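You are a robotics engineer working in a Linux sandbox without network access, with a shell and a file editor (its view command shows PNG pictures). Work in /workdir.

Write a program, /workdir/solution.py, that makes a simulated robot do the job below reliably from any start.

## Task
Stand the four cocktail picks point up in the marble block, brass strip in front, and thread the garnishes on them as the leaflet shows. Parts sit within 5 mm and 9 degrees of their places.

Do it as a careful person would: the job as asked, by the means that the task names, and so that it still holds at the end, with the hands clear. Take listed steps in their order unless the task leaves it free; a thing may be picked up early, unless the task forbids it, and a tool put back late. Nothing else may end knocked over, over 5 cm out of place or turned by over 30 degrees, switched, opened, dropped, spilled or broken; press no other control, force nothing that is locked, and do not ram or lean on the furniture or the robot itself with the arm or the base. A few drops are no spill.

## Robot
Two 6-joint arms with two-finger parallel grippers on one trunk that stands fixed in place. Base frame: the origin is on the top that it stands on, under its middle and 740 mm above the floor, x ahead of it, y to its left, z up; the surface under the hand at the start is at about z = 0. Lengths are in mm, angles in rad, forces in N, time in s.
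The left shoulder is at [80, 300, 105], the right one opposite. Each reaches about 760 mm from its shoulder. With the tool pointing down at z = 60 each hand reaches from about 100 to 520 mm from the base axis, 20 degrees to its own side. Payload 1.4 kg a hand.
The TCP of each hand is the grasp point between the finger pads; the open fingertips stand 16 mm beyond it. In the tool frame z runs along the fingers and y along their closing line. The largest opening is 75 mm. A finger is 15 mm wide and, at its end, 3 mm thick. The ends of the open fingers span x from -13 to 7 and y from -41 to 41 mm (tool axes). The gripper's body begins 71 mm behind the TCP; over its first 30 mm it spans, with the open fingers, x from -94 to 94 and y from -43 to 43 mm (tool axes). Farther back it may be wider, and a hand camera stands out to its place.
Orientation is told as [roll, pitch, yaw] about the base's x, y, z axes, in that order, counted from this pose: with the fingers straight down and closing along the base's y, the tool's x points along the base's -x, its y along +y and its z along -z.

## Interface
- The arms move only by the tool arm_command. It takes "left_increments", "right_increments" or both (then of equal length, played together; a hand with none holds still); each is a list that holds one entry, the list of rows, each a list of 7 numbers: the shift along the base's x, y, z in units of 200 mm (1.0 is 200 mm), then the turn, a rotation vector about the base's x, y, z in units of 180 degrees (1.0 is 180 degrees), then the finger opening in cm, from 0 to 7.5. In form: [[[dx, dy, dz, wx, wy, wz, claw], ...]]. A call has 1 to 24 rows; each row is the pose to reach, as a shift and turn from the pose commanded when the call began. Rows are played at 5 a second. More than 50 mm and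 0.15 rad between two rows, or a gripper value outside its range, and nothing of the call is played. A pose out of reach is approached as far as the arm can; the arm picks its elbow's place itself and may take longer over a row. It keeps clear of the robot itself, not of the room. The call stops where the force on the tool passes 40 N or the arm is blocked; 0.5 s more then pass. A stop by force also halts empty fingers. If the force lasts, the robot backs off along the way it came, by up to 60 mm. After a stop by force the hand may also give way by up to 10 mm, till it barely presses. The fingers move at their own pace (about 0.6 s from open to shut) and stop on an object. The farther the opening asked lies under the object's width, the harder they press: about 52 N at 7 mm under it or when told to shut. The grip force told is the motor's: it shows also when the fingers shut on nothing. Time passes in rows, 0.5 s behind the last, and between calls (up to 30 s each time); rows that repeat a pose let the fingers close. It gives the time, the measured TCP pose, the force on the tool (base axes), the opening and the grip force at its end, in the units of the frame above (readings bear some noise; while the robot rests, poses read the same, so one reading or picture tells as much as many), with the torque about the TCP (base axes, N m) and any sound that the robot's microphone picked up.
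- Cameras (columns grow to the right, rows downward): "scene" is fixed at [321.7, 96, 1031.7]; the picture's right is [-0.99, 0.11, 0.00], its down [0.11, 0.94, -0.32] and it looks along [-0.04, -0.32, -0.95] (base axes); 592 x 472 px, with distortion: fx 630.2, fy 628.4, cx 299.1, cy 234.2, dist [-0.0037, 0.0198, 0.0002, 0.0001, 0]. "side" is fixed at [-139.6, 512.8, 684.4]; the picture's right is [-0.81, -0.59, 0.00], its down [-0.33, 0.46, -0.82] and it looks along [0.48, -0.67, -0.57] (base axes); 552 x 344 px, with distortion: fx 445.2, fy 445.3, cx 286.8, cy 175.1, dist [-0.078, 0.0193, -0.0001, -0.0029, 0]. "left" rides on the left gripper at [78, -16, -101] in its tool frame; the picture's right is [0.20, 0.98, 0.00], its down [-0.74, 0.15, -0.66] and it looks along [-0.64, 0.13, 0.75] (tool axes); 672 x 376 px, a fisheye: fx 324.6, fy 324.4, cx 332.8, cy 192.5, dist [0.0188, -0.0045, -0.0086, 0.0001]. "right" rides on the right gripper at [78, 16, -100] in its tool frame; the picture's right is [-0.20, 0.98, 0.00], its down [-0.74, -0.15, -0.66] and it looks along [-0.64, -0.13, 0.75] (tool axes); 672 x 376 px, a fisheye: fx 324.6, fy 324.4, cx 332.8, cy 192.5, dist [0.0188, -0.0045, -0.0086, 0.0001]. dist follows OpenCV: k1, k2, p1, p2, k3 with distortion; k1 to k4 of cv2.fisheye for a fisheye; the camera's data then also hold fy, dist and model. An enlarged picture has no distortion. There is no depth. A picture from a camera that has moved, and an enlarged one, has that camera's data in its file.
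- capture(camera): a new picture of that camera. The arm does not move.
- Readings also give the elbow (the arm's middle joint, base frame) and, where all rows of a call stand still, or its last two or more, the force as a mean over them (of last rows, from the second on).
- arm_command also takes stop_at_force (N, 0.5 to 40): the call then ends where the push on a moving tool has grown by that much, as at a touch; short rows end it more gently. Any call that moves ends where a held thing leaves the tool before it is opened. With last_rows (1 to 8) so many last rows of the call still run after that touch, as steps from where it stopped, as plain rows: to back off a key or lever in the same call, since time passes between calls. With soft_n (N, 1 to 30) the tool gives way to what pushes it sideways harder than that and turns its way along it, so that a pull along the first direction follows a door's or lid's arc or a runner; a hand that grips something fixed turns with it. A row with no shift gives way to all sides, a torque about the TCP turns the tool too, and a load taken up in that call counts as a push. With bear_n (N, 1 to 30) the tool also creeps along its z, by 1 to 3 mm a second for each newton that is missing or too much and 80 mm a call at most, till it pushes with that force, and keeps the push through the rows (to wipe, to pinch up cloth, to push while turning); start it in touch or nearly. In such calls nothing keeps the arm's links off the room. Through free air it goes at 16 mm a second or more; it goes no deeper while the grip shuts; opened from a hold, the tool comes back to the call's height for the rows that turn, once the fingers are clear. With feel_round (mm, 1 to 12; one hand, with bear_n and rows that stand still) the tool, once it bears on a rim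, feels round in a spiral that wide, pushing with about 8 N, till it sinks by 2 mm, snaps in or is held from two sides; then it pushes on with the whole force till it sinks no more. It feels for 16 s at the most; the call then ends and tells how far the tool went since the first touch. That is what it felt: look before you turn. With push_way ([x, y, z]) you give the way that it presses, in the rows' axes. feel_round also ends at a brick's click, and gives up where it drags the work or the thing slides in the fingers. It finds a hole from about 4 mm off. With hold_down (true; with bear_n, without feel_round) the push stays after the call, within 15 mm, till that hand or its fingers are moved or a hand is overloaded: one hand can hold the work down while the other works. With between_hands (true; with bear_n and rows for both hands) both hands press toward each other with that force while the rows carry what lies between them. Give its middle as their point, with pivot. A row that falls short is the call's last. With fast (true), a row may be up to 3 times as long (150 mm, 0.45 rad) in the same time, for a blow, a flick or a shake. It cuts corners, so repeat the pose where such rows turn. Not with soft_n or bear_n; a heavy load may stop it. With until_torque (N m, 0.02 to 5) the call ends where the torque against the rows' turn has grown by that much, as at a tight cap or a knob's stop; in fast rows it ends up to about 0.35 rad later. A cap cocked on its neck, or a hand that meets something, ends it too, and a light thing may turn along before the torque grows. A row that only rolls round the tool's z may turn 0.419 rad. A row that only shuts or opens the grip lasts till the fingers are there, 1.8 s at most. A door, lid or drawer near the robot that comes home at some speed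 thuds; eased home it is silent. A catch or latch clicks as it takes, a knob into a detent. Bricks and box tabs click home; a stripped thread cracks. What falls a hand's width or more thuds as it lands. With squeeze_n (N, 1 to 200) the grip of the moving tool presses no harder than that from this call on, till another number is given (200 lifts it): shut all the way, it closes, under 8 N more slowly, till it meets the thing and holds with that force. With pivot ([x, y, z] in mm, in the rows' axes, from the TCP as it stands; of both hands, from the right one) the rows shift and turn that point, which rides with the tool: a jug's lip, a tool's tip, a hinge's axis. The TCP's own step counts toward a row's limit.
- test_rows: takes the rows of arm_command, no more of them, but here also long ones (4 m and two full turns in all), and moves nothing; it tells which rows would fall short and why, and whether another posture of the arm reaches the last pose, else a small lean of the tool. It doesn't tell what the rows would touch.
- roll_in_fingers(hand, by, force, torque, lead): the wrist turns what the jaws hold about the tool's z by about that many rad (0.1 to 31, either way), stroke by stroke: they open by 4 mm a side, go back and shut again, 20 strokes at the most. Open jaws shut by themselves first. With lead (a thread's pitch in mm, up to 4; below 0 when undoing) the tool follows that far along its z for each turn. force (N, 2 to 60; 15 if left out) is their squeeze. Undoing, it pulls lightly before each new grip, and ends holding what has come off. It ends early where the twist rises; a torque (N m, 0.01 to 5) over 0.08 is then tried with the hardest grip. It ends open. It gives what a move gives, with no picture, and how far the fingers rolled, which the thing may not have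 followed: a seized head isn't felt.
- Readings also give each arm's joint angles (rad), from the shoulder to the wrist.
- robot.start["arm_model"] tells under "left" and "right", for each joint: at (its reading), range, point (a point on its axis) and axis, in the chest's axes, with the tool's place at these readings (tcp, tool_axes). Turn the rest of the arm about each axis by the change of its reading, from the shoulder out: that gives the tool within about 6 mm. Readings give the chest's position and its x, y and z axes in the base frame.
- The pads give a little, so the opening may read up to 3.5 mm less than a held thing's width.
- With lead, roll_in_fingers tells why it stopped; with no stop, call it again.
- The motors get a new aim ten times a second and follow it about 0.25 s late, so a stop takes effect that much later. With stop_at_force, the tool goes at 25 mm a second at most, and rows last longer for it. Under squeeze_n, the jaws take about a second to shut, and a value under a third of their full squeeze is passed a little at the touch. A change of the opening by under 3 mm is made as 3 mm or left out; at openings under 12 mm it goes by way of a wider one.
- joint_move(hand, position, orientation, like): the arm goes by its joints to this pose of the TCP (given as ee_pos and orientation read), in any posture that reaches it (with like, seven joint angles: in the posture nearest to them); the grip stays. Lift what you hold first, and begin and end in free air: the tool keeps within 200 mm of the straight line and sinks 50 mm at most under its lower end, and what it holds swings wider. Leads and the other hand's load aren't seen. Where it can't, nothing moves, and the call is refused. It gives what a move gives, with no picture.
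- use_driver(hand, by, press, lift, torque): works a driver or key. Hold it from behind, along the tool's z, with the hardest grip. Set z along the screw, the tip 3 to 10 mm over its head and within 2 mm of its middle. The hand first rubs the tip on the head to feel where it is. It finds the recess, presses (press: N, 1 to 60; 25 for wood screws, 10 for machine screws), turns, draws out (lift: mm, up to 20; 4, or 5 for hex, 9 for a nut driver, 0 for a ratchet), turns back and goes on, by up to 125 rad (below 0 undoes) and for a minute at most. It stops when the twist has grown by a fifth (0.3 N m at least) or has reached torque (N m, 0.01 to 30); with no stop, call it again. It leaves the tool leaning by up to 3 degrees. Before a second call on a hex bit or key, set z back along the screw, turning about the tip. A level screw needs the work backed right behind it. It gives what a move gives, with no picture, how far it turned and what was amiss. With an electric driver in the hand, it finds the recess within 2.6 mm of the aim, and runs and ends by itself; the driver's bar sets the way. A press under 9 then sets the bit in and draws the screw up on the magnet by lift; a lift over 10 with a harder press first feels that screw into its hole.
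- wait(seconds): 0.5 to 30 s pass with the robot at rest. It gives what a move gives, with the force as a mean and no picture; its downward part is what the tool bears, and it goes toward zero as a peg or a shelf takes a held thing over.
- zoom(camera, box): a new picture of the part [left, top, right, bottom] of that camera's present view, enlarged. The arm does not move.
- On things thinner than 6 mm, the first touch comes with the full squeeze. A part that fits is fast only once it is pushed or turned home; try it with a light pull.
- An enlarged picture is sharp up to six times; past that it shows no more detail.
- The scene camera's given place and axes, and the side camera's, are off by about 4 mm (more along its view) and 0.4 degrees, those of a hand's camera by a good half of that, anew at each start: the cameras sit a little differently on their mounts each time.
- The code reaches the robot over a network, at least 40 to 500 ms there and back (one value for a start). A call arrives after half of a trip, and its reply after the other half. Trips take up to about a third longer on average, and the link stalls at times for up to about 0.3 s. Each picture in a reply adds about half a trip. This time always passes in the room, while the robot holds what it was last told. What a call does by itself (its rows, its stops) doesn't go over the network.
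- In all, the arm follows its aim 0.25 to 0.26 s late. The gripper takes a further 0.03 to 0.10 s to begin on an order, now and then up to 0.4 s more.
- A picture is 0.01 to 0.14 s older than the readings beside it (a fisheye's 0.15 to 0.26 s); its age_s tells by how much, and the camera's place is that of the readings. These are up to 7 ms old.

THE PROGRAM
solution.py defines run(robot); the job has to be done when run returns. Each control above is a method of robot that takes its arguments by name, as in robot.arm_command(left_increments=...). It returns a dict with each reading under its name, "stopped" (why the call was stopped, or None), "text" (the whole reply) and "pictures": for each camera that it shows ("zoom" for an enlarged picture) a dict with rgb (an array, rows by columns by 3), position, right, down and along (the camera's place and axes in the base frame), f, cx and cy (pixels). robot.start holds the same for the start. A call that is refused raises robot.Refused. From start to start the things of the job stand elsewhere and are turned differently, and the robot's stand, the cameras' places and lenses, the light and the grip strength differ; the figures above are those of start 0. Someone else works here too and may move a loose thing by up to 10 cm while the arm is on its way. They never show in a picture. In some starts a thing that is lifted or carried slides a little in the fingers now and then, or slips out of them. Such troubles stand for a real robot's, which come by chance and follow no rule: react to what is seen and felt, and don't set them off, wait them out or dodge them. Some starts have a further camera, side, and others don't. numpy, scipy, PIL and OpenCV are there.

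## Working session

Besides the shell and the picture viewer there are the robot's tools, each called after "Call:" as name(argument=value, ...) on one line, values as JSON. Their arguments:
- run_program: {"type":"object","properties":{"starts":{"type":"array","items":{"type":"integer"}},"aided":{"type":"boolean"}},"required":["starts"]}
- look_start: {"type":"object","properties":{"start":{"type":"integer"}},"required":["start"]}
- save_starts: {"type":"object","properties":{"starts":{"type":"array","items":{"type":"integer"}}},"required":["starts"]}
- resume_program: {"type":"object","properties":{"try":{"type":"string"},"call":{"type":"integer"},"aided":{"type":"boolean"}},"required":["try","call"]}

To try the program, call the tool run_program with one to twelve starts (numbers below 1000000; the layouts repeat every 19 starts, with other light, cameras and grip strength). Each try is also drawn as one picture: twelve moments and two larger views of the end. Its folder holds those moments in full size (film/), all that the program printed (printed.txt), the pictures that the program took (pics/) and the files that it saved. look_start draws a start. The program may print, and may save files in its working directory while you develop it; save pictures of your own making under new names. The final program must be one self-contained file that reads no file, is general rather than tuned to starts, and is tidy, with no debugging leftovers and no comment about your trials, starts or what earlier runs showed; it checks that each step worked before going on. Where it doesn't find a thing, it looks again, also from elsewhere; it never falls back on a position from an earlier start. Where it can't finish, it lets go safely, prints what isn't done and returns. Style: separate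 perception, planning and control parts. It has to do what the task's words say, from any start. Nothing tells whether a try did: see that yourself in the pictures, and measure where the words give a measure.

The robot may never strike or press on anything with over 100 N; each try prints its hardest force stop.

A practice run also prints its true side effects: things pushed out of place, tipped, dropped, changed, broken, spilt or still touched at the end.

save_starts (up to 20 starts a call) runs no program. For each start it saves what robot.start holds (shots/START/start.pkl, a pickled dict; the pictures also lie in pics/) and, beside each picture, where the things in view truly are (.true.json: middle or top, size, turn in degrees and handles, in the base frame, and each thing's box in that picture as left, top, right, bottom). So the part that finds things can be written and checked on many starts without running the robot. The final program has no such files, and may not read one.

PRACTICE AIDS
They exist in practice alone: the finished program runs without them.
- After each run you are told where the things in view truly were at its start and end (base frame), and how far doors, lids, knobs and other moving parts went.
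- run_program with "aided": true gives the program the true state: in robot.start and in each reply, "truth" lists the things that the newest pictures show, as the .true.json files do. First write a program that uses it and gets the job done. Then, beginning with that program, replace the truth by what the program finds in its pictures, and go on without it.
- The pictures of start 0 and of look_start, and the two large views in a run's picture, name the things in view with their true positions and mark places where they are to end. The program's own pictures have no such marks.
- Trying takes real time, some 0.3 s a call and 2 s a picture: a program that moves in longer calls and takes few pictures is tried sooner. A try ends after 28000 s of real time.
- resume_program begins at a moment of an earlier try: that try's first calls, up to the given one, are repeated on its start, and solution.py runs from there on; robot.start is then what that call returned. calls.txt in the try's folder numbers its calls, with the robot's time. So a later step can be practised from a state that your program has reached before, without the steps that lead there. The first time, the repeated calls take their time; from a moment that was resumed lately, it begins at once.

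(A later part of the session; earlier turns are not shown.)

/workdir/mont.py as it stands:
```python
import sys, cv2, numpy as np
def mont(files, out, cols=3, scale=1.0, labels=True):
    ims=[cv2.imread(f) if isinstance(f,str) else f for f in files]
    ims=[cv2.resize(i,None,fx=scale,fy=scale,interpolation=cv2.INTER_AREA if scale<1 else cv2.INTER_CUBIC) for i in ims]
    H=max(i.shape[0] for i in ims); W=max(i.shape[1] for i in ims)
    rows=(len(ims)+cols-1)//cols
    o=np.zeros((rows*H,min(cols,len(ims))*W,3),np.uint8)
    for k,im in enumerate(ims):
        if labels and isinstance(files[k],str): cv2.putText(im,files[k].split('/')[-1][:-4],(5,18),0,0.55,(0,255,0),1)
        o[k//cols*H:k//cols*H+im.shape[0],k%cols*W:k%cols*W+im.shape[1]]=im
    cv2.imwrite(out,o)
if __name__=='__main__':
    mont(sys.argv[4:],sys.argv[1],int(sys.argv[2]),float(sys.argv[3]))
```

```bash
cd /workdir && cat src/f_plan.py src/g_arm.py src/h_job.py
```

```text
# ======================================================================================
# Planning
# ======================================================================================

CLEAR_HEIGHT = 145.0  # whatever the hand carries passes over the picks' points at this height
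AMPLE_ROOM, LINK_RADIUS = 15.0, 50.0
SURVEY_STATIONS = [  # the arm's bearing, reach and height, the hand's heading from that bearing, and its tilt
    (0, 330, 165, 0, 15), (8, 330, 175, -45, 5), (12, 250, 240, -45, 0), (15, 240, 165, -90, -10),
    (5, 170, 190, -15, 0), (22, 210, 240, 80, -10), (15, 300, 165, 85, 10), (25, 330, 165, 40, 20),
    (25, 250, 280, -10, 0), (25, 300, 165, -90, 20), (30, 190, 165, -85, 10), (35, 160, 165, -10, 0),
    (45, 240, 200, 40, -10), (62, 260, 215, -25, 0), (60, 190, 165, -65, 0), (54, 300, 240, -80, 0),
    (40, 340, 165, -35, 20), (20, 330, 165, 0, 32)]


def grip_pose(thing, axes):
    """Where the tool, with these axes, grips an upright thing: a pick by its shaft, a garnish low down."""
    ahead = np.cross(axes[..., 1], UP)
    corner = thing.pose.p - 3 * ahead + (COLLAR_TOP + 4 if thing.shape is PICK else 2.2) * UP
    return Pose(corner - axes @ FINGER_CORNER, axes)


def grip_width(shape):
    return 2 * SHAFT_RADIUS if shape is PICK else shape.width


def free_opening(shape):
    return max(grip_width(shape) + 14, 22)


class Planner:
    """Chooses tool poses that the arm reaches and that keep it clear of everything else."""

    def __init__(self, calibration):
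        self.calibration, self.kinematics = calibration, calibration.kinematics
        self.base = self.kinematics.pivots[0]

    def slack(self, pose):
        return self.kinematics.slack(self.calibration.motors(self.kinematics.solve(pose)))

    def raised(self, pose, z):
        """The pose at another height, leaning away from the base if the wrist needs that."""
        outward = unit(np.cross(pose.p - self.base, UP))
        for lean in np.arange(0, 40, 2) * DEG:
            higher = Pose([*pose.p[:2], z], turn(lean * outward) @ pose.R)
            if self.slack(higher) > 0.04:
                return higher
        raise Setback("no pose in reach above the place")

    def survey_poses(self):
        """Poses above everything from which the hand camera sees the work area from all sides."""
        return [self.raised(Pose(self.base + reach * turn(bearing * DEG * UP)[:, 0],
                                 tool_axes((bearing + heading) * DEG, tilt * DEG)), height)
                for bearing, reach, height, heading, tilt in SURVEY_STATIONS]

    def obstacles(self, things):
        """Points on the things, on the arm's own base and on whatever else stands on the table."""
        others = self.calibration.landmarks[self.calibration.landmarks[:, 2] > 45]
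        crowded = (length(others[:, None] - others) < 25).sum(1) > 4
        stand = [ring(radius, z, *self.base[:2], count=24) for radius in (20, 45, 70) for z in range(10, 170, 15)]
        return np.vstack([thing.pose.outward(thing.shape.skin) for thing in things] + stand + [others[crowded]])

    def clearance(self, pose, opening, obstacles, right_limit):
        """The least room round the hand; beyond the right limit there may be a wall."""
        near, room = obstacles[length(obstacles - pose.outward([0, 0, -70])) < 170], AMPLE_ROOM
        for part in (*hand_things(pose, opening), Thing(HAND_CAMERA, pose)):
            points = part.pose.inward(near)
            points = points[part.shape.bounds.distance(points) < room]
            for solid in part.shape.solids:
                wall = part.pose.outward(solid.corners)[:, 1].min() - right_limit
                room = solid.distance(points).min(initial=min(room, wall))
        return room

    def grips(self, thing, rise, others):
        """For each tilt, the best tool axes on the thing and their merit; they serve up to the rise above it."""
        headings = thing.pose.yaw + np.arange(4) * np.pi / 2 if thing.shape.yaws else np.arange(-180, 180, 7.5) * DEG
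        aside = np.abs(wrap(headings - np.arctan2(*(thing.pose.p - self.base)[1::-1])))
        obstacles, opening = self.obstacles(others), free_opening(thing.shape)
        right_limit = min(self.base[1] - 105, *(other.pose.outward(other.shape.skin)[:, 1].min() - 45
                                                for other in (thing, *others)))
        best = {}
        for tilt in range(20, 44, 3):
            poses = grip_pose(thing, tool_axes(headings, tilt * DEG)).shifted([[0 * UP], [rise * UP]])
            postures = self.kinematics.solve(poses)
            slack = self.kinematics.slack(self.calibration.motors(postures)).min(0)
            arm_room = self.kinematics.chain(postures)[1][..., 2:, 1].min((0, 2)) - LINK_RADIUS - right_limit
            ease = 10 * np.minimum(slack, 0.15) - aside - abs(tilt - 28) / 10
            for index in np.argsort(-ease):
                if slack[index] > 0.04 and ease[index] > best.get(tilt, [-np.inf])[0]:
                    room = min(arm_room[index], *(self.clearance(Pose(p, poses.R[index]), opening, obstacles, right_limit)
                                                  for p in poses.p[:, index]))
                    merit = ease[index] + 3 * (1 - AMPLE_ROOM / max(room, 1))
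                    if room > 2 and merit > best.get(tilt, [-np.inf])[0]:
                        best[tilt] = merit, poses.R[index], room, slack[index]
        return best

    def transfer(self, thing, goal, rise, others):
        """Tool axes for taking the thing and for setting it at the goal, both with the same tilt."""
        beside = [other for other in others if length((other.pose.p - goal.p)[:2]) > 10]
        taking, setting = self.grips(thing, 45, others), self.grips(Thing(thing.shape, goal), rise, beside)
        tilts = [tilt for tilt in taking if tilt in setting]
        if not tilts:
            raise Setback(f"no way to grip the {thing.shape.name}")
        tilt = max(tilts, key=lambda tilt: taking[tilt][0] + setting[tilt][0])
        self.last = tilt, taking[tilt], setting[tilt]
        return taking[tilt][1], setting[tilt][1]


# ======================================================================================
# Control
# ======================================================================================

def read_pose(reply):
    return Pose(reply["right_ee_pos"], Rotation.from_euler("xyz", reply["right_orientation"]).as_matrix() @ FINGERS_DOWN)


class Arm:
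    """Moves the right arm. Poses are true ones; the calibration turns them into what the motors are told."""

    TRAIL = np.array([5, 10, 8.5, 6.5, 7, 5]) * 1e-3  # how far a moving joint stays behind its aim
    SHOULDER, ELBOW, PITCH, YAW = 1, 2, 3, 4
    ROW_SHIFT, ROW_TURN = 45.0, 0.135

    def __init__(self, robot, calibration):
        self.robot, self.calibration, self.kinematics = robot, calibration, calibration.kinematics
        self.motors, self.play = np.array(robot.start["right_joint angles"])[Kinematics.JOINTS], np.zeros(6)
        self._read(robot.start)
        self.aim, self.claw = self.motors, min(self.opening, 75.0)

    @property
    def joints(self):
        return self.calibration.joints(self.motors, self.play)

    @property
    def tool(self):
        return self.kinematics.pose(self.joints)

    def _read(self, reply):
        angles = np.array(reply["right_joint angles"])[Kinematics.JOINTS]
        motors = (angles + self.kinematics.solve(read_pose(reply), angles)) / 2
        self.play = np.clip(self.play + (motors - self.motors) / Calibration.PLAY, -1, 1)
        self.motors, self.opening = motors, reply["right_opening"]

    def _play_rows(self, aims, **options):
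        """Gives the motors these aims, one a row. Tells whether all were played."""
        aims = np.clip(aims, self.kinematics.low + 0.005, self.kinematics.high - 0.005)
        for first in range(0, len(aims), 24):
            start, poses = self.kinematics.pose(self.aim), self.kinematics.pose(aims[first:first + 24])
            rows = np.c_[(poses.p - start.p) / 200, turn_between(start.R, poses.R) / np.pi,
                         np.full(len(poses.p), self.claw / 10)]
            reply = self.robot.arm_command(right_increments=[rows.tolist()], **options)
            self._read(reply)
            if reply["stopped"] or "out of reach" in reply["text"]:
                self.aim = self.motors
                return False
            self.aim = aims[first:first + 24][-1]
        return True

    def _follow(self, postures, **options):
        """Goes through the postures, with each moving joint's aim ahead by as much as it trails."""
        offset = self.motors - self.calibration.motors(self.joints)
        aims, lead, last = [self.aim], self.aim - self.motors, self.motors
        for motors in self.calibration.motors(postures) + offset:
            share = np.clip((np.abs(motors - self.motors) - 0.002) / 0.006, 0, 1)
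            share = np.minimum(share, np.abs(motors - last) / 0.002)
            lead, last = lead + share * (np.sign(motors - last) * self.TRAIL - lead), motors
            aim = motors + lead
            before, after = self.kinematics.pose(aims[-1]), self.kinematics.pose(aim)
            rows = max(length(after.p - before.p) / self.ROW_SHIFT, length(turn_between(before.R, after.R)) / self.ROW_TURN)
            aims.extend(np.linspace(aims[-1], aim, int(rows) + 2)[1:])
        return self._play_rows(aims[1:] + aims[-1:], **options)

    def _line(self, start, pose, step):
        """The postures on the straight way from the start posture to the pose."""
        first = self.kinematics.pose(start)
        rotation = turn_between(first.R, pose.R)
        shares = np.linspace(0, 1, int(max(length(pose.p - first.p) / step, length(rotation) / 0.1)) + 2)[1:, None]
        postures = self.kinematics.solve(Pose(first.p + shares * (pose.p - first.p), turn(shares * rotation) @ first.R), start)
        if self.kinematics.slack(self.calibration.motors(postures)).min() < -0.03:
            raise Setback("the way is out of reach")
        return postures

    def _arc(self, start, pose):
        """The postures on a way by the joints to the pose, which nowhere sinks under both ends."""
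        end, first = self.kinematics.solve(pose), self.kinematics.pose(start)
        rows = max(length(pose.p - first.p) / 28, length(turn_between(first.R, pose.R)) / 0.09)
        shares = (1 - np.cos(np.linspace(0, np.pi, int(rows) + 2)[1:, None])) / 2
        postures = start + shares * (end - start)
        for _ in range(3):
            tools, pivots, axes = self.kinematics.chain(postures)
            rise = np.cross(axes[:, 1], tools.p - pivots[:, 1])[:, 2]
            postures[:, 1] += (min(first.p[2], pose.p[2]) - tools.p[:, 2]).clip(0) / rise
        return postures

    def travel(self, above, below=None):
        """Swings over to a pose, and goes straight down from there if a second one is given."""
        postures = self._arc(self.joints, above)
        if below is not None:
            postures = np.vstack([postures, self._line(postures[-1], below, 20)])
        if not self._follow(postures):
            raise Setback("the arm was stopped on its way")

    def glide(self, pose, step=12.0, **options):
        """Goes straight to the pose. Tells whether nothing stopped it."""
        return self._follow(self._line(self.joints, pose, step), **options)

    def _levers(self, point):
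        """Where a point that rides on the tool is, and how each joint moves it."""
        tool, pivots, axes = self.kinematics.chain(self.joints)
        return tool.outward(point), np.cross(axes, tool.outward(point) - pivots)

    def settle(self, point, place, tolerance, by_dipping=False):
        """Brings a point that rides on the tool to the place, or to where a dip takes it there.

        The wrist does most of this, as its joints slip in the finest steps.
        """
        joints = [self.SHOULDER if by_dipping else self.ELBOW, self.PITCH, self.YAW]
        for _ in range(10):
            here, levers = self._levers(point)
            way = np.zeros(6)
            way[joints] = np.linalg.solve(levers[joints] @ levers[joints].T + 200 * np.eye(3), levers[joints] @ (place - here))
            way[self.SHOULDER] = 0
            if length(way @ levers) < tolerance:
                return True
            way[length(way[:, None] * levers) < tolerance / 2] = 0
            push = np.maximum((self.aim - self.motors) * np.sign(way), 0.6 * self.TRAIL) + np.abs(way).clip(0.0015, 0.04)
            self._play_rows([np.where(way != 0, self.motors + np.sign(way) * push, self._relaxed())] * 2)
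        return False

    def _relaxed(self):
        """An aim under which no joint slips any further."""
        return self.motors + 0.6 * (self.aim - self.motors)

    def dip(self, point, z):
        """Lowers a point that rides on the tool by the shoulder alone, so that it keeps to its arc."""
        here, levers = self._levers(point)
        start, end = self._relaxed(), self._relaxed()
        way = (z - here[2]) / levers[self.SHOULDER, 2]
        end[self.SHOULDER] = self.motors[self.SHOULDER] + way + np.sign(way) * self.TRAIL[self.SHOULDER]
        self._play_rows([*np.linspace(start, end, 7)[1:], end], stop_at_force=25)

    def fingers(self, opening, **options):
        self.claw = opening
        self._play_rows([self.aim] * 5, **options)


# ======================================================================================
# The job
# ======================================================================================

SEEN = 0.35  # the share of a thing's edges that must show for it to count as seen


def corners(*things):
    return np.vstack([thing.pose.outward(thing.shape.bounds.corners) for thing in things])


class Job:
    def __init__(self, robot):
        mount = read_pose(robot.start).inverse() @ camera_pose(robot.start["pictures"]["right"])
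        self.calibration = Calibration(Kinematics(robot.start), mount)
        self.arm = Arm(robot, self.calibration)
        self.eye, self.planner = Eye(robot, self.arm), Planner(self.calibration)
        self.block = self.holder = self.held = None
        self.loose, self.stacks = [], [[] for _ in RECIPE]

    def things(self, without=None):
        things = [self.block, self.holder, *self.loose, *sum(self.stacks, [])]
        return [thing for thing in things if thing is not None and thing is not without]

    def rise(self):
        below = 20 if self.held is None else 5 - (self.arm.tool.R @ self.held.pose.p)[2] + 10
        if self.arm.tool.p[2] < CLEAR_HEIGHT + below - 5:
            self.arm.glide(self.planner.raised(self.arm.tool, CLEAR_HEIGHT + below), 20)

    def go_over(self, pose):
        self.rise()
        self.arm.travel(self.planner.raised(pose, max(self.arm.tool.p[2], pose.p[2])), pose)

    def survey(self):
        self.arm.glide(self.planner.raised(self.arm.tool, self.arm.tool.p[2] + 25))
        self.rise()
        self.arm.claw = 14
        views = []
        for pose in self.planner.survey_poses():
            self.arm.travel(pose)
            views.append(self.eye.look())
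            self.calibration.add(views[-1], views[-1].motors, views[-1].play)
        print("calibration", self.calibration.adjust())
        for view in views:
            self.eye.locate(view)
        survey = Survey(views)
        self.block, = survey.find(BLOCK, 0.0)
        self.holder, = survey.find(HOLDER, self.block.pose.p[2], 1, self.things())
        for shape in GARNISHES:
            self.loose += survey.find(shape, self.holder.pose.p[2] + TRAY_FLOOR, sum(RECIPE, ()).count(shape), self.things())
        for seat in self.holder.pose.outward(HOLDER_SEATS):
            pick, support = measure(loosened(Thing(PICK, Pose(seat)), 1.5, 1.5), survey.best_views(seat + 40 * UP), [self.holder])
            self.loose.append(pick)

    def remeasure(self, thing, level, height, others):
        points = corners(thing)
        if thing.shape is PICK:
            points[:, 2] = points[:, 2].clip(20, 90)
        view = self.eye.look(points)
        found, support = measure(loosened(thing, level, height, 0.03, 0.005), [view], others)
        if support < SEEN:
            raise Setback(f"the {thing.shape.name} is not where it was")
        return found

    def take(self, thing, axes):
        others = self.things(without=thing)
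        self.loose = [other for other in self.loose if other is not thing]
        self.rise()
        self.arm.claw = free_opening(thing.shape)
        self.go_over(grip_pose(thing, axes).shifted(45 * UP))
        thing = self.remeasure(thing, 2.0, 1.0, others)
        self.arm.glide(grip_pose(thing, axes).shifted(3 * UP))
        thing = self.remeasure(thing, 0.5, 0.5, others)
        self.arm.settle(FINGER_CORNER, grip_pose(thing, axes).outward(FINGER_CORNER), 1.0)
        self.arm.fingers(0, squeeze_n=30 if thing.shape is PICK else 5)
        pose = self.arm.tool.inverse() @ thing.pose
        self.held = thing._replace(pose=Pose(pose.p * [1, 0, 1], pose.R))
        self.check_hand(self.eye.look(self.arm.tool.outward(corners(self.held))), others)
        self.arm.glide(self.arm.tool.shifted(35 * UP))
        self.check_hand(self.eye.look(self.arm.tool.outward(corners(self.held))), others)

    def check_hand(self, view, others):
        thing = loosened(self.held._replace(pose=view.tool @ self.held.pose), 0.7, 0.7, 0.02, 0.02)
        thing, support = measure(thing, [view], others)
        if support < SEEN * 0.7:
            raise Setback(f"the {thing.shape.name} is not in the fingers as it was")
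        self.held = thing._replace(pose=view.tool.inverse() @ thing.pose)
        return thing

    def goal(self, seat):
        stack = self.stacks[seat]
        if not stack:
            return self.block.pose @ Pose(BLOCK_SEATS[seat])
        height = COLLAR_TOP + sum(thing.shape.height for thing in stack[1:])
        return Pose(stack[0].pose.outward(height * UP), self.block.pose.R)

    def carrying(self, axes, place):
        """The tool's pose, near these axes, that has the held thing upright with its foot at the place."""
        axes = swing(axes @ self.held.pose.axis, UP) @ axes
        return Pose(place - axes @ self.held.pose.p, axes)

    def mouth(self, seat):
        stack = self.stacks[seat]
        return stack[0].pose.outward(PICK_LENGTH * UP) if stack else self.block.pose.outward([*BLOCK_SEATS[seat, :2], BLOCK_TOP])

    def check_seat(self, seat, level):
        stack = self.stacks[seat]
        foot = self.arm.tool.outward(self.held.pose.p)
        view = self.eye.look(np.array([foot + 45 * UP, self.mouth(seat) - (60 if stack else 10) * UP]))
        held = self.check_hand(view, [self.block])
        target, support = measure(loosened(stack[0] if stack else self.block, level, level, 0.002, 0.002 * level), [view], [held, *stack[1:]] + [self.block] * bool(stack))
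        if support < SEEN * 0.7:
            raise Setback(f"the {target.shape.name} is not where it was")
        if stack:
            stack[0] = target
        else:
            self.block = target

    def put(self, seat, axes):
        arm, shape = self.arm, self.held.shape
        self.go_over(self.carrying(axes, self.mouth(seat) + 20 * UP))
        self.check_seat(seat, 1.5)
        for _ in range(3):
            arm.glide(self.carrying(axes, self.mouth(seat) + 8 * UP))
            arm.settle(self.held.pose.p, self.mouth(seat), 0.7, by_dipping=True)
            self.check_seat(seat, 0.4)
            arm.settle(self.held.pose.p, self.mouth(seat), 0.4 if shape is PICK else 0.7, by_dipping=True)
            arm.dip(self.held.pose.p, self.mouth(seat)[2] - 10)
            self.check_seat(seat, 0.4)
            if arm.tool.outward(self.held.pose.p)[2] < self.mouth(seat)[2] - 4:
                break
        else:
            raise Setback("not in")
        arm.glide(self.carrying(axes, self.goal(seat).p + 1 * UP), 8, stop_at_force=12)
        placed = self.check_hand(self.eye.look(arm.tool.outward(corners(self.held))), [self.block])
        arm.fingers(free_opening(shape) - 2)
        self.held = None
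        placed = self.remeasure(Thing(shape, self.goal(seat)), 1.5, 1.5, self.things())
        self.stacks[seat].append(placed)
        arm.glide(self.planner.raised(arm.tool, CLEAR_HEIGHT), 15)

    def move(self, shape, seat):
        thing = max((thing for thing in self.loose if thing.shape is shape), key=lambda thing: thing.pose.p[0])
        goal = self.goal(seat)
        taking, setting = self.planner.transfer(thing, goal, 85 if shape is PICK else 140 - goal.p[2], self.things(without=thing))
        self.take(thing, taking)
        self.put(seat, setting)

    def run(self):
        self.survey()
        for layer in [(PICK,) * 4, *zip(*RECIPE)]:
            for seat, shape in enumerate(layer):
                self.move(shape, seat)


def run(robot):
    Job(robot).run()
```

```bash
cd /workdir && cat dev/log.py dv.py fits.py t10.py; ls runs; ls runs/011* | head -40
```

```text
import pickle, time, traceback
np.set_printoptions(precision=1, suppress=True, linewidth=200)
LOG = []; VIEWS = {}; NOTE = []; JOB = []; CALLS = [0]
def note(*a): NOTE.append(f'{CALLS[0]} ' + ' '.join(str(x) for x in a))
class Rec:
    def __init__(s, robot):
        s.r = robot; s.start = robot.start; s.Refused = robot.Refused; s.truth = None
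        LOG.append(('start', {}, {k: v for k, v in robot.start.items()}))
    def __getattr__(s, n):
        def f(**k):
            r = getattr(s.r, n)(**k); CALLS[0] += 1
            LOG.append((n, k, {a: b for a, b in r.items() if a != 'pictures'}))
            if r.get('pictures'): s.truth = r.get('truth')
            if r.get('stopped'): note('STOPPED', r['stopped'])
            extra = [l for l in r['text'].split('\n') if not l.startswith(('clock', 'left', 'right_', 'chest', 'right joints allow', 'truth'))]
            if extra and n == 'arm_command': note('TEXT', ' / '.join(extra)[:300])
            return r
        return f
def plain(t): return (t.shape.name, t.pose.p, t.pose.R, t.doubt)
def _wrap():
    global measure
    init = View.__init__
    def vinit(self, picture, pose=None):
        init(self, picture, pose); self.n = CALLS[0]
        VIEWS[self.n] = dict(picture=dict(picture, rgb=cv2.imencode('.png', picture['rgb'][:, :, ::-1])[1]), truth=JOB[0].truth)
    View.__init__ = vinit
    loc = Eye.locate
    def locate(self, view):
        loc(self, view); VIEWS[view.n].update(motors=view.motors, play=view.play, opening=view.opening, tool=(view.tool.p, view.tool.R), pose=(view.pose.p, view.pose.R))
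    Eye.locate = locate
    m = measure
    def measure(thing, views, others=(), **k):
        out, su = m(thing, views, others, **k)
        LOG.append(('measure', dict(before=plain(thing), views=[v.n for v in views], others=[plain(o) for o in others], by=traceback.extract_stack()[-2].name), dict(after=plain(out), support=su)))
        if len(views) == 1 or su > 0.3:
            H = turn(views[0].tool.yaw * UP) if views else np.eye(3)
            note('  fit', traceback.extract_stack()[-2].name, thing.shape.name, f'{su:.2f}', out.pose.p, 'd', (out.pose.p - thing.pose.p) @ H, 'lean', (out.pose.axis @ H)[:2] / DEG)
        return out, su
    for name in ('glide', 'settle', 'travel', 'fingers', 'dip'):
        def mk(name, f):
            def g(self, *a, **k):
                c = CALLS[0]; r = f(self, *a, **k); last = [l for l in LOG if l[0] == 'arm_command'][-1][2]
                if name == 'fingers': note(' fingers', a, k, '->', self.opening, last['right_grasp_force'])
                elif name in ('settle', 'dip'):
                    if name == 'settle': self.dev_place = a[1]
                    note(' ' + name, CALLS[0] - c, r, a[1], 'err', (self.tool.outward(a[0]) - self.dev_place) @ turn(self.tool.yaw * UP), 'F', last['right_force'], 'op', self.opening)
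                else:
                    pose = [x for x in a if isinstance(x, Pose)][-1]; H = turn(pose.yaw * UP)
                    pt = JOB[1].held.pose.p if JOB[1].held else FINGER_CORNER
                    note(' ' + name, CALLS[0] - c, r, pose.outward(pt), 'err', (self.tool.outward(pt) - pose.outward(pt)) @ H, 'F', last['right_force'], 'op', self.opening)
                return r
            return g
        setattr(Arm, name, mk(name, getattr(Arm, name)))
    ji = Job.__init__
    def jinit(self, robot): JOB.append(self); ji(self, robot)
    Job.__init__ = jinit
    tr = Planner.transfer
    def transfer(self, thing, *a):
        r = tr(self, thing, *a); note('== PLAN', thing.shape.name, thing.pose.p, 'tilt', round(np.arccos(-r[0][2, 2]) / DEG), [round(Pose(0, x).yaw / DEG) for x in r[:2]]); return r
    Planner.transfer = transfer
    si = Setback.__init__
    def sinit(self, *a): si(self, *a); note('SETBACK', *a)
    Setback.__init__ = sinit
_wrap()
_run = run
def run(robot):
    JOB.append(Rec(robot)); t = time.time(); c = time.process_time()
    try: _run(JOB[0])
    except Exception: note(traceback.format_exc()); print(traceback.format_exc()[-100:])
    finally:
        pickle.dump(dict(log=LOG, views=VIEWS, errors=JOB[1].calibration.errors, landmarks=JOB[1].calibration.landmarks), open('log.pkl', 'wb'))
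        open('notes.txt', 'w').write('\n'.join(NOTE) + '\n')
        print('calls', CALLS[0], 'real', round(time.time() - t), 'cpu', round(time.process_time() - c), 'setbacks', [n for n in NOTE if 'SETBACK' in n][:6])
from lib import *
import pickle,time,sys,json
from mont import mont
np.set_printoptions(precision=2,suppress=True,linewidth=200)
def dec(p): return dict(p,rgb=cv2.imdecode(p['rgb'],1)[:,:,::-1].copy())
def rp(r): return Pose(r['right_ee_pos'],Rotation.from_euler('xyz',r['right_orientation']).as_matrix()@FINGERS_DOWN)
def truth(s): return json.load(open(f'/workdir/shots/{s%19}/pics/000_scene.true.json'))['things']
def draw(view,things,others=(),k=1,flip=True,col=(0,255,0),im=None):
    if im is None: im=cv2.resize(view.rgb[:,:,::-1],None,fx=k,fy=k,interpolation=cv2.INTER_CUBIC)
    for t in things:
        P,_=shown_edges(t.shape,t.pose,view,others)
        for u in view.project(t.pose.outward(P)): cv2.circle(im,tuple(np.round(((u+.5)*k-.5)*16).astype(int)),16,col,-1,cv2.LINE_AA,4)
    return im[::-1,::-1].copy() if flip else im
SH={s.name:s for s in (*GARNISHES,PICK,BLOCK,HOLDER)}
def thing(t): return Thing(SH[t[0]],Pose(t[1],t[2]),t[3])
class Run:
    def __init__(s,name):
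        s.name=name; D=pickle.load(open(f'/workdir/runs/{name}/log.pkl','rb')); s.D=D; s.log=D['log']; s.start=s.log[0][2]; s._v={}
        s.fits=[(k,r) for n,k,r in s.log if n=='measure']
        s.K=Kinematics(s.start); s.C=Calibration(s.K,rp(s.start).inverse()@camera_pose(s.start['pictures']['right'])); s.C.errors=D['errors']; s.C.landmarks=D['landmarks']
    def view(s,n):
        if n not in s._v:
            if len(s._v)>30: s._v.pop(next(iter(s._v)))
            d=s.D['views'][n]; v=View(dec(d['picture']),Pose(*d['pose']) if 'pose' in d else None); v.n=n; v.truth=d['truth']
            if 'tool' in d: v.tool=Pose(*d['tool']); v.opening=d['opening']; v.screens=hand_things(v.tool,v.opening); v.motors=d['motors']; v.play=d['play']
            s._v[n]=v
        return s._v[n]
    def survey(s,lo=0,hi=45): return [s.view(n) for n,d in s.D['views'].items() if 'pose' in d and d['picture'].get('model')=='fisheye' and lo<=n<hi]
def ortho(v,o,ex,ey,nx,ny):
    g=np.asarray(o,float)+np.arange(nx)[None,:,None]*np.asarray(ex,float)+np.arange(ny)[:,None,None]*np.asarray(ey,float)
    return sample(v.rgb[:,:,::-1].copy(),v.project(g)), Survey.sharpness(v,g)
def mosaic(V,*a):
    t=0;w=1e-3
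    for v in V: i,k=ortho(v,*a); t=t+i*k[...,None]**2; w=w+k[...,None]**2
    return (t/w).astype(np.uint8)
def old(run):
    L=pickle.load(open(f'/workdir/runs/{run}/log.pkl','rb')); st=L[0][2]; K=Kinematics(st); mount=rp(st).inverse()@camera_pose(st['pictures']['right'])
    S=[]; play=np.zeros(6); qp=None
    for l in L:
        r=l[2]
        if 'right_ee_pos' in r:
            q0=np.array(r['right_joint angles'])[K.JOINTS]; q=K.solve(rp(r),q0)
            if qp is not None: play=np.clip(play+(q-qp)/Calibration.PLAY,-1,1)
            qp=q
        if 'right' in r['pictures']:
            p=dec(r['pictures']['right']); v=View(p); v.motors=K.solve(camera_pose(p)@mount.inverse(),q); v.play=play; v.opening=75; S.append(v)
    return S
def relocate(V,C):
    for v in V: v.tool=C.kinematics.pose(C.joints(v.motors,v.play)); v.pose=v.tool@C.mount; v.screens=hand_things(v.tool,v.opening)
def moves(r):
    K=r.K; aim=rp(r.start); rd=lambda rep:(np.array(rep['right_joint angles'])[K.JOINTS]+K.solve(rp(rep),np.array(rep['right_joint angles'])[K.JOINTS]))/2
    q=rd(r.start); qa=q; out=[]; n=-1
    for nm,k,rep in r.log:
        n+=nm!='measure'
        if nm!='arm_command': continue
        rows=np.array(k['right_increments'][0]); P=Pose(aim.p+rows[:,:3]*200,turn(rows[:,3:6]*np.pi)@aim.R); q1=rd(rep)
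        A=K.solve(P,q1); out.append(dict(n=n,a0=qa,q0=q,A=A,a1=A[-1],q1=q1,F=rep['right_force'])); aim=Pose(P.p[-1],P.R[-1]); q,qa=q1,A[-1]
        if rep['stopped'] or 'out of reach' in rep['text']: aim=rp(rep); qa=q; out.pop()
    return out
from dv import *
# usage: fits.py run cols scale view...
r=Run(sys.argv[1]); ims=[]
for n in map(int,sys.argv[4:]):
    v=r.view(n); im=None
    for k,o in r.fits:
        if k['views']==[n]: im=draw(v,[thing(o['after'])],[thing(x) for x in k['others']],flip=False,im=im)
    if im is None: im=draw(v,[],flip=False)
    if 'tool' in r.D['views'][n]: im=im[::-1,::-1].copy()
    cv2.putText(im,str(n),(5,25),0,0.8,(0,255,0),2); ims.append(im)
mont(ims,'v/a.png',int(sys.argv[2]),float(sys.argv[3]))
from dv import *
names={'red cherry':CHERRY,'green olive':OLIVE,'pearl onion':ONION,'orange wheel':ORANGE,'lime wheel':LIME,'candied ginger':GINGER,'pineapple cube':PINEAPPLE,'steel cocktail pick':PICK,'marble pick block':BLOCK}
for s in eval(sys.argv[1]):
    st=pickle.load(open(f'shots/{s}/start.pkl','rb')); K=Kinematics(st); C=Calibration(K,rp(st).inverse()@camera_pose(st['pictures']['right'])); P=Planner(C)
    if s==0: print([round(float(P.slack(p)),2) for p in P.survey_poses()], [round(P.clearance(p,75,P.obstacles([]),-400)) for p in P.survey_poses()])
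    T=[Thing(names[t['name']],Pose([*t['centre'][:2],t['foot_top_z'][0]],turn(t['yaw']*DEG*UP))) for t in st['truth']] if 'truth' in st else [Thing(names[t['name']],Pose([*t['centre'][:2],t['foot_top_z'][0]],turn(t['yaw']*DEG*UP))) for t in truth(s) if t['name'] in names]
    B=[t for t in T if t.shape is BLOCK][0]; pk=sorted([t for t in T if t.shape is PICK],key=lambda t:t.pose.p[0]); d=pk[-1].pose.p-pk[0].pose.p
    T.append(Thing(HOLDER,Pose([*((pk[0].pose.p+pk[-1].pose.p)/2)[:2],0],turn(np.arctan2(d[1],d[0])*UP))))
    free=list(T); out=[]; t0=time.time(); top=[5+COLLAR_TOP]*4
    for seat,sh in [(i,PICK) for i in range(4)]+[(i,RECIPE[i][l]) for l in range(3) for i in range(4)]:
        c=sorted([t for t in free if t.shape is sh],key=lambda t:-t.pose.p[0])
        if not c: continue
        th=c[0]; free=[t for t in free if t is not th]; T=[t for t in T if t is not th]
        g=B.pose@Pose(BLOCK_SEATS[seat] if sh is PICK else [*BLOCK_SEATS[seat][:2],top[seat]])
        if sh is not PICK: top[seat]+=sh.height
        try:
            P.transfer(th,g,(85 if sh is PICK else 135-g.p[2]),T); tl,a,b=P.last
            out.append(f'{sh.name[:3]} t{tl} h{Pose(0,a[1]).yaw/DEG:.0f}/{Pose(0,b[1]).yaw/DEG:.0f} r{a[2]:.0f}/{b[2]:.0f}')
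        except Setback as e: out.append(f'{sh.name[:3]} FAIL{th.pose.p}')
        T.append(Thing(sh,g))
    print(s,round(time.time()-t0),' | '.join(out),flush=True)
002_start13
003_start13
004_start13
005_start0
005_start13
006_start13
007_start0
007_start14
007_start6
008_start0
008_start13
009_start13
010_start0
010_start13
011_start0
011_start13
runs/011_start0:
calls.txt
film
film.png
log.pkl
notes.txt
pics
printed.txt
solution.py

runs/011_start13:
calls.txt
film
film.png
log.pkl
notes.txt
pics
printed.txt
solution.py
```

View /workdir/start0/pics/000_scene.png

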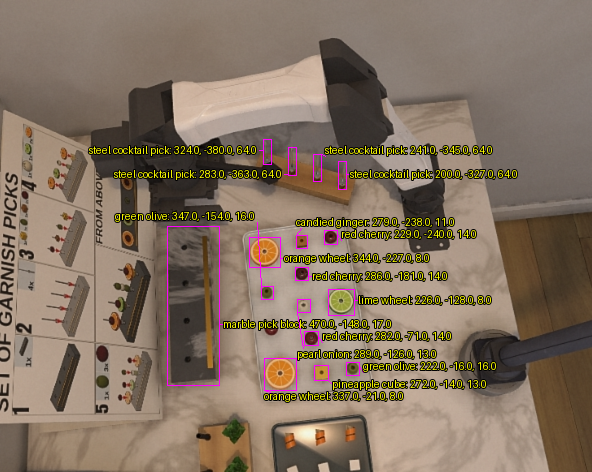

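```bash
cd /workdir && grep -n "PLAN" runs/011_start13/notes.txt; awk '/PLAN pineapple/,0' runs/011_start13/notes.txt | cut -c1-170 | head -130
```

```text
41:39 == PLAN pick [ 406.  -345.2    2.1] tilt 23 [-22, 37]
68:68 == PLAN pick [ 362.4 -336.     2.5] tilt 20 [-7, 37]
96:94 == PLAN pick [ 318.5 -326.6    2.8] tilt 20 [-7, 30]
124:121 == PLAN pick [ 274.7 -317.3    3.4] tilt 29 [-30, 15]
152:159 == PLAN cherry [272.3 -48.3   2.5] tilt 29 [52, 7]
180:182 == PLAN candied ginger [ 189.6 -183.8    3.8] tilt 35 [85, -2]
208:208 == PLAN olive [ 267.  -108.2    3. ] tilt 29 [45, 15]
236:235 == PLAN pineapple cube [209.8  39.6   3.3] tilt 29 [84, -2]
264:265 == PLAN orange wheel [ 255.2 -180.8    4.8] tilt 26 [22, 45]
235 == PLAN pineapple cube [209.8  39.6   3.3] tilt 29 [84, -2]
236  glide 1 True [ 392.6 -131.3  147.6] err [-0.1 -0.2  1.1] F [-2.5, -3.2, -1.1] op 32.3
237  travel 1 None [209.5  36.6  50.5] err [0.7 2.3 0.5] F [0.4, 0.9, 0.9] op 32.3
238   fit remeasure pineapple cube 0.89 [209.8  39.6   3.1] d [ 0.   0.  -0.2] lean [ 0. -0.]
239  glide 1 True [209.5  36.6   8.3] err [ 0.1  2.3 -0.2] F [0.2, 0.2, 1.3] op 32.3
240   fit remeasure pineapple cube 0.78 [210.2  39.8   3.4] d [ 0.2 -0.4  0.3] lean [ 0.2 -0.1]
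245  settle 5 True [209.9  36.8   5.6] err [ 0.5  0.7 -0.1] F [0.3, -1.3, -0.1] op 32.3
246  fingers (0,) {'squeeze_n': 5} -> 19.1 7.8
247   fit check_hand pineapple cube 0.87 [209.   40.9   4. ] d [1.  0.7 0.7] lean [0.5 0.1]
248  glide 1 True [209.   40.9  39. ] err [-1.7  0.7 -1.2] F [-0.1, -0.5, -2.1] op 19.1
249   fit check_hand pineapple cube 0.89 [208.1  39.4  37.7] d [ 0.1  0.  -0.2] lean [ 1.  -0.1]
250  glide 1 True [208.1  39.4 160. ] err [-0.7  0.2 -1.8] F [-2.2, -5.0, -3.9] op 19.1
251  travel 1 None [ 393.6 -190.8  143.9] err [ 0.7  1.  -1.3] F [3.1, 1.1, 0.8] op 19.1
252   fit check_hand pineapple cube 0.87 [ 394.4 -189.8  142.4] d [ 0.1 -0.  -0.2] lean [-0.1  0.3]
252   fit check_seat pick 0.81 [ 392.4 -190.     5.5] d [-0.5  0.6 -0.4] lean [0.4 0. ]
253  glide 1 True [ 393.2 -190.   131.5] err [ 1.  -0.2 -0.1] F [1.4, 1.6, 1.4] op 19.1
256  settle 3 True [ 393.2 -190.   123.5] err [ 0.  -0.1  7.4] F [0.2, 0.7, 0.5] op 19.1
257   fit check_hand pineapple cube 0.89 [ 393.3 -190.2  130.9] d [ 0.1 -0.  -0. ] lean [0.1 0.2]
257   fit check_seat pick 0.80 [ 392.4 -190.8    5.5] d [ 0.1 -0.7  0. ] lean [0.4 0. ]
258  settle 1 True [ 393.3 -190.7  123.5] err [-1.  -0.3  6.8] F [1.6, 1.1, 0.8] op 19.1
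259  dip 1 None 113.50095595326746 err [ -0.5  -0.1 -10.7] F [-0.5, -0.1, -0.4] op 19.1
260   fit check_hand pineapple cube 0.86 [ 393.  -190.9  112.8] d [ 0.2 -0.1 -0.1] lean [3.2 1.8]
260   fit check_seat pick 0.85 [ 392.4 -190.8    5.2] d [-0.   0.  -0.3] lean [0.4 0.1]
261  glide 1 True [ 392.8 -190.7   50.2] err [-1.6  1.3  0.5] F [1.8, 1.9, 0.5] op 19.1
262   fit check_hand pineapple cube 0.75 [ 391.4 -189.4   50.7] d [ 0.1  0.  -0.1] lean [0.1 0.2]
263  fingers (np.float64(32.0),) {} -> 32.3 0.0
264   fit remeasure pineapple cube 0.89 [ 392.6 -189.7   49.4] d [-0.2  1.   0.2] lean [0.4 0. ]
265  glide 1 True [ 387.1 -189.8  127.6] err [-1.3 -0.6 -1.7] F [-1.1, 0.1, -1.6] op 32.3
265 == PLAN orange wheel [ 255.2 -180.8    4.8] tilt 26 [22, 45]
266  glide 1 True [ 385.8 -190.3  147.6] err [-0.5 -0.1 -0.2] F [-2.0, -0.6, -2.0] op 32.3
267  travel 1 None [ 252.4 -182.    52. ] err [ 0.1  0.6 -0.2] F [0.2, 0.7, 1.0] op 64.4
268   fit remeasure orange wheel 0.88 [ 255.7 -181.2    3. ] d [ 0.3 -0.5 -1.8] lean [ 0.2 -0. ]
269  glide 1 True [ 252.9 -182.3    8.2] err [-1.2  1.3 -0.6] F [-0.3, -0.5, 1.0] op 64.4
270   fit remeasure orange wheel 0.89 [ 255.8 -180.7    3.2] d [0.3 0.4 0.2] lean [ 0.4 -0.1]
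272  settle 2 True [ 253.  -181.9    5.4] err [-0.1 -0.3 -0.3] F [-2.0, -1.1, -0.4] op 64.4
273  fingers (0,) {'squeeze_n': 5} -> 46.9 5.8
274   fit check_hand orange wheel 0.65 [ 256.6 -181.1    3.3] d [0.6 0.3 0.1] lean [ 0.9 -0.5]
275  glide 1 True [ 256.6 -181.1   38.3] err [-0.4 -0.1 -0.5] F [-0.3, -0.2, -1.3] op 46.9
276   fit check_hand orange wheel 0.60 [ 256.3 -180.8   37.6] d [ 0.3  0.5 -0.2] lean [ 2.3 -0.4]
277  glide 1 True [ 256.3 -180.8  160. ] err [ 0.2 -0.2 -2.8] F [0.4, -2.5, -2.0] op 46.9
278  travel 1 None [398.3  -5.2 143.2] err [-0.9 -2.6 -1.5] F [4.2, 2.3, 3.5] op 46.9
279   fit check_hand orange wheel 0.59 [399.8  -7.3 141.7] d [0.4 0.  0.1] lean [ 0.1 -0.3]
279   fit check_seat pick 0.70 [398.   -3.2   6.2] d [1.4 1.2 1. ] lean [ 0.1 -0.3]
280  glide 1 True [398.6  -3.4 132.2] err [-0.8 -0.7 -1. ] F [2.9, 2.6, 0.9] op 46.9
281  settle 1 True [398.6  -3.4 124.2] err [-0.5  0.4  6.5] F [3.3, 2.8, 0.9] op 46.9
282   fit check_hand orange wheel 0.69 [398.4  -3.2 130.1] d [ 0.5 -0.1 -0.7] lean [-1.3 -0.5]
282   fit check_seat pick 0.70 [398.5  -3.4   6.4] d [ 0.3 -0.5  0.2] lean [ 0.1 -0.3]
283  settle 1 True [399.1  -3.6 124.4] err [-0.1  0.5  5.5] F [0.4, 0.0, 0.4] op 46.9
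284  dip 1 None 114.42950158328497 err [ 1.   0.8 -4.2] F [-1.5, -0.7, 0.4] op 46.9
285   fit check_hand orange wheel 0.33 [399.9  -1.5 121.5] d [1.  0.2 1.3] lean [-0.6 -0.2]
285   fit check_seat pick 0.54 [398.3  -2.9   6.3] d [ 0.2  0.5 -0.1] lean [ 0.1 -0.3]
286  glide 1 True [398.9  -3.1 132.3] err [-1.  -0.3 -2.2] F [-3.9, -4.7, -3.3] op 46.9
286  settle 0 True [398.9  -3.1 124.3] err [-1.  -0.3  5.8] F [-3.9, -4.7, -3.3] op 46.9
287   fit check_hand orange wheel 0.39 [398.5  -3.8 130.4] d [0.2 0.1 0.3] lean [ 0.2 -0.2]
287   fit check_seat pick 0.61 [398.3  -2.6   6.3] d [ 0.2  0.2 -0. ] lean [ 0.1 -0.3]
287  settle 0 True [398.9  -2.8 124.3] err [-0.9 -0.4  6.1] F [-3.9, -4.7, -3.3] op 46.9
288  dip 1 None 114.2843641699122 err [ 0.8 -0.7 -3.8] F [-0.1, -1.1, 1.1] op 46.9
289   fit check_hand orange wheel 0.38 [400.2  -2.6 121. ] d [ 0.3 -0.   0.4] lean [ 0.5 -0.5]
289   fit check_seat pick 0.52 [398.4  -2.6   6.2] d [ 0.  -0.1 -0.1] lean [ 0.1 -0.3]
290  glide 1 True [398.9  -2.8 132.2] err [-1.1  0.1 -2.4] F [0.7, -0.6, -2.4] op 46.9
291  settle 1 True [398.9  -2.8 124.2] err [-0.7  0.2  5.7] F [1.3, 1.3, 0.3] op 46.9
292   fit check_hand orange wheel 0.39 [398.4  -3.2 130. ] d [ 0.1 -0.1  0. ] lean [ 0.1 -0.1]
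292   fit check_seat pick 0.56 [398.5  -2.6   6.2] d [ 0.1 -0.1 -0. ] lean [ 0.1 -0.2]
292  settle 0 True [399.1  -2.8 124.2] err [-0.7  0.2  5.8] F [1.3, 1.3, 0.3] op 46.9
293  dip 1 None 114.1682186974314 err [ 0.9  0.1 -4.1] F [-2.9, -2.6, 0.0] op 46.9
294   fit check_hand orange wheel 0.29 [399.7  -2.  120.5] d [0.1 0.  0.4] lean [-0.6 -0.1]
294   fit check_seat pick 0.49 [398.5  -2.5   6.1] d [ 0.1  0.1 -0.1] lean [ 0.1 -0.2]
294 SETBACK not in
294 Traceback (most recent call last):
  File "solution.py", line 1239, in run
    try: _run(JOB[0])
         ~~~~^^^^^^^^
  File "solution.py", line 1169, in run
    Job(robot).run()
    ~~~~~~~~~~~~~~^^
  File "solution.py", line 1165, in run
    self.move(shape, seat)
    ~~~~~~~~~^^^^^^^^^^^^^
  File "solution.py", line 1159, in move
    self.put(seat, setting)
    ~~~~~~~~^^^^^^^^^^^^^^^
  File "solution.py", line 1145, in put
    raise Setback("not in")
<run_path>.Setback: not in
```

```bash
cd /workdir && python3 -c "
import json
d=json.load(open('shots/13/pics/000_scene.true.json'))
for t in d['things']: print(t)
print([k for k in d])
"
```

```text
{'name': 'marble pick block', 'centre': [384.0, -96.0, 17.0], 'size': [255.0, 70.0, 34.0], 'yaw': -92.0, 'tilt': 0, 'foot_top_z': [0.0, 34.0], 'box': [224, 163, 366, 242]}
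{'name': 'steel cocktail pick', 'centre': [272.0, -316.0, 64.0], 'size': [14.0, 14.0, 118.0], 'yaw': -102.0, 'tilt': 0, 'foot_top_z': [5.0, 123.0], 'box': [424, 198, 441, 218]}
{'name': 'red cherry', 'centre': [201.0, -127.0, 14.0], 'size': [23.0, 23.0, 19.0], 'yaw': -95.0, 'tilt': 0, 'foot_top_z': [4.0, 23.0], 'box': [340, 280, 352, 293]}
{'name': 'orange wheel', 'centre': [253.0, -179.0, 8.0], 'size': [50.0, 50.0, 8.0], 'yaw': -95.0, 'tilt': 0, 'foot_top_z': [4.0, 12.0], 'box': [348, 237, 376, 265]}
{'name': 'red cherry', 'centre': [210.0, -17.0, 14.0], 'size': [23.0, 23.0, 19.0], 'yaw': -95.0, 'tilt': 0, 'foot_top_z': [4.0, 23.0], 'box': [281, 296, 293, 309]}
{'name': 'steel cocktail pick', 'centre': [316.0, -325.0, 64.0], 'size': [14.0, 14.0, 118.0], 'yaw': -102.0, 'tilt': 0, 'foot_top_z': [5.0, 123.0], 'box': [419, 173, 435, 195]}
{'name': 'candied ginger', 'centre': [188.0, -183.0, 11.0], 'size': [18.0, 18.0, 13.0], 'yaw': -95.0, 'tilt': 0, 'foot_top_z': [4.0, 17.0], 'box': [371, 276, 383, 289]}
{'name': 'lime wheel', 'centre': [148.0, -67.0, 8.0], 'size': [42.0, 42.0, 8.0], 'yaw': -95.0, 'tilt': 0, 'foot_top_z': [4.0, 12.0], 'box': [314, 314, 337, 338]}
{'name': 'red cherry', 'centre': [138.0, -178.0, 14.0], 'size': [23.0, 23.0, 19.0], 'yaw': -95.0, 'tilt': 0, 'foot_top_z': [4.0, 23.0], 'box': [379, 302, 392, 315]}
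{'name': 'steel cocktail pick', 'centre': [360.0, -335.0, 64.0], 'size': [14.0, 14.0, 118.0], 'yaw': -102.0, 'tilt': 0, 'foot_top_z': [5.0, 123.0], 'box': [415, 164, 424, 173]}
{'name': 'green olive', 'centre': [158.0, 45.0, 16.0], 'size': [20.0, 20.0, 24.0], 'yaw': -95.0, 'tilt': 0, 'foot_top_z': [4.0, 28.0], 'box': [259, 336, 270, 348]}
{'name': 'pearl onion', 'centre': [211.0, -72.0, 13.0], 'size': [21.0, 21.0, 17.0], 'yaw': -95.0, 'tilt': 0, 'foot_top_z': [4.0, 21.0], 'box': [310, 286, 322, 297]}
{'name': 'green olive', 'centre': [265.0, -107.0, 16.0], 'size': [20.0, 20.0, 24.0], 'yaw': -95.0, 'tilt': 0, 'foot_top_z': [4.0, 28.0], 'box': [318, 252, 328, 263]}
{'name': 'steel cocktail pick', 'centre': [404.0, -344.0, 64.0], 'size': [14.0, 14.0, 118.0], 'yaw': -102.0, 'tilt': 0, 'foot_top_z': [5.0, 123.0], 'box': [410, 140, 418, 151]}
{'name': 'pineapple cube', 'centre': [207.0, 40.0, 13.0], 'size': [20.0, 20.0, 18.0], 'yaw': -95.0, 'tilt': 0, 'foot_top_z': [4.0, 22.0], 'box': [250, 307, 265, 322]}
{'name': 'orange wheel', 'centre': [271.0, 26.0, 8.0], 'size': [50.0, 50.0, 8.0], 'yaw': -95.0, 'tilt': 0, 'foot_top_z': [4.0, 12.0], 'box': [241, 266, 268, 293]}
['time_s', 'things']
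```

```bash
cd /workdir && python3 fits.py 011_start13 3 0.6 268 270 274 279 282 285
```

```text
(no output)
```

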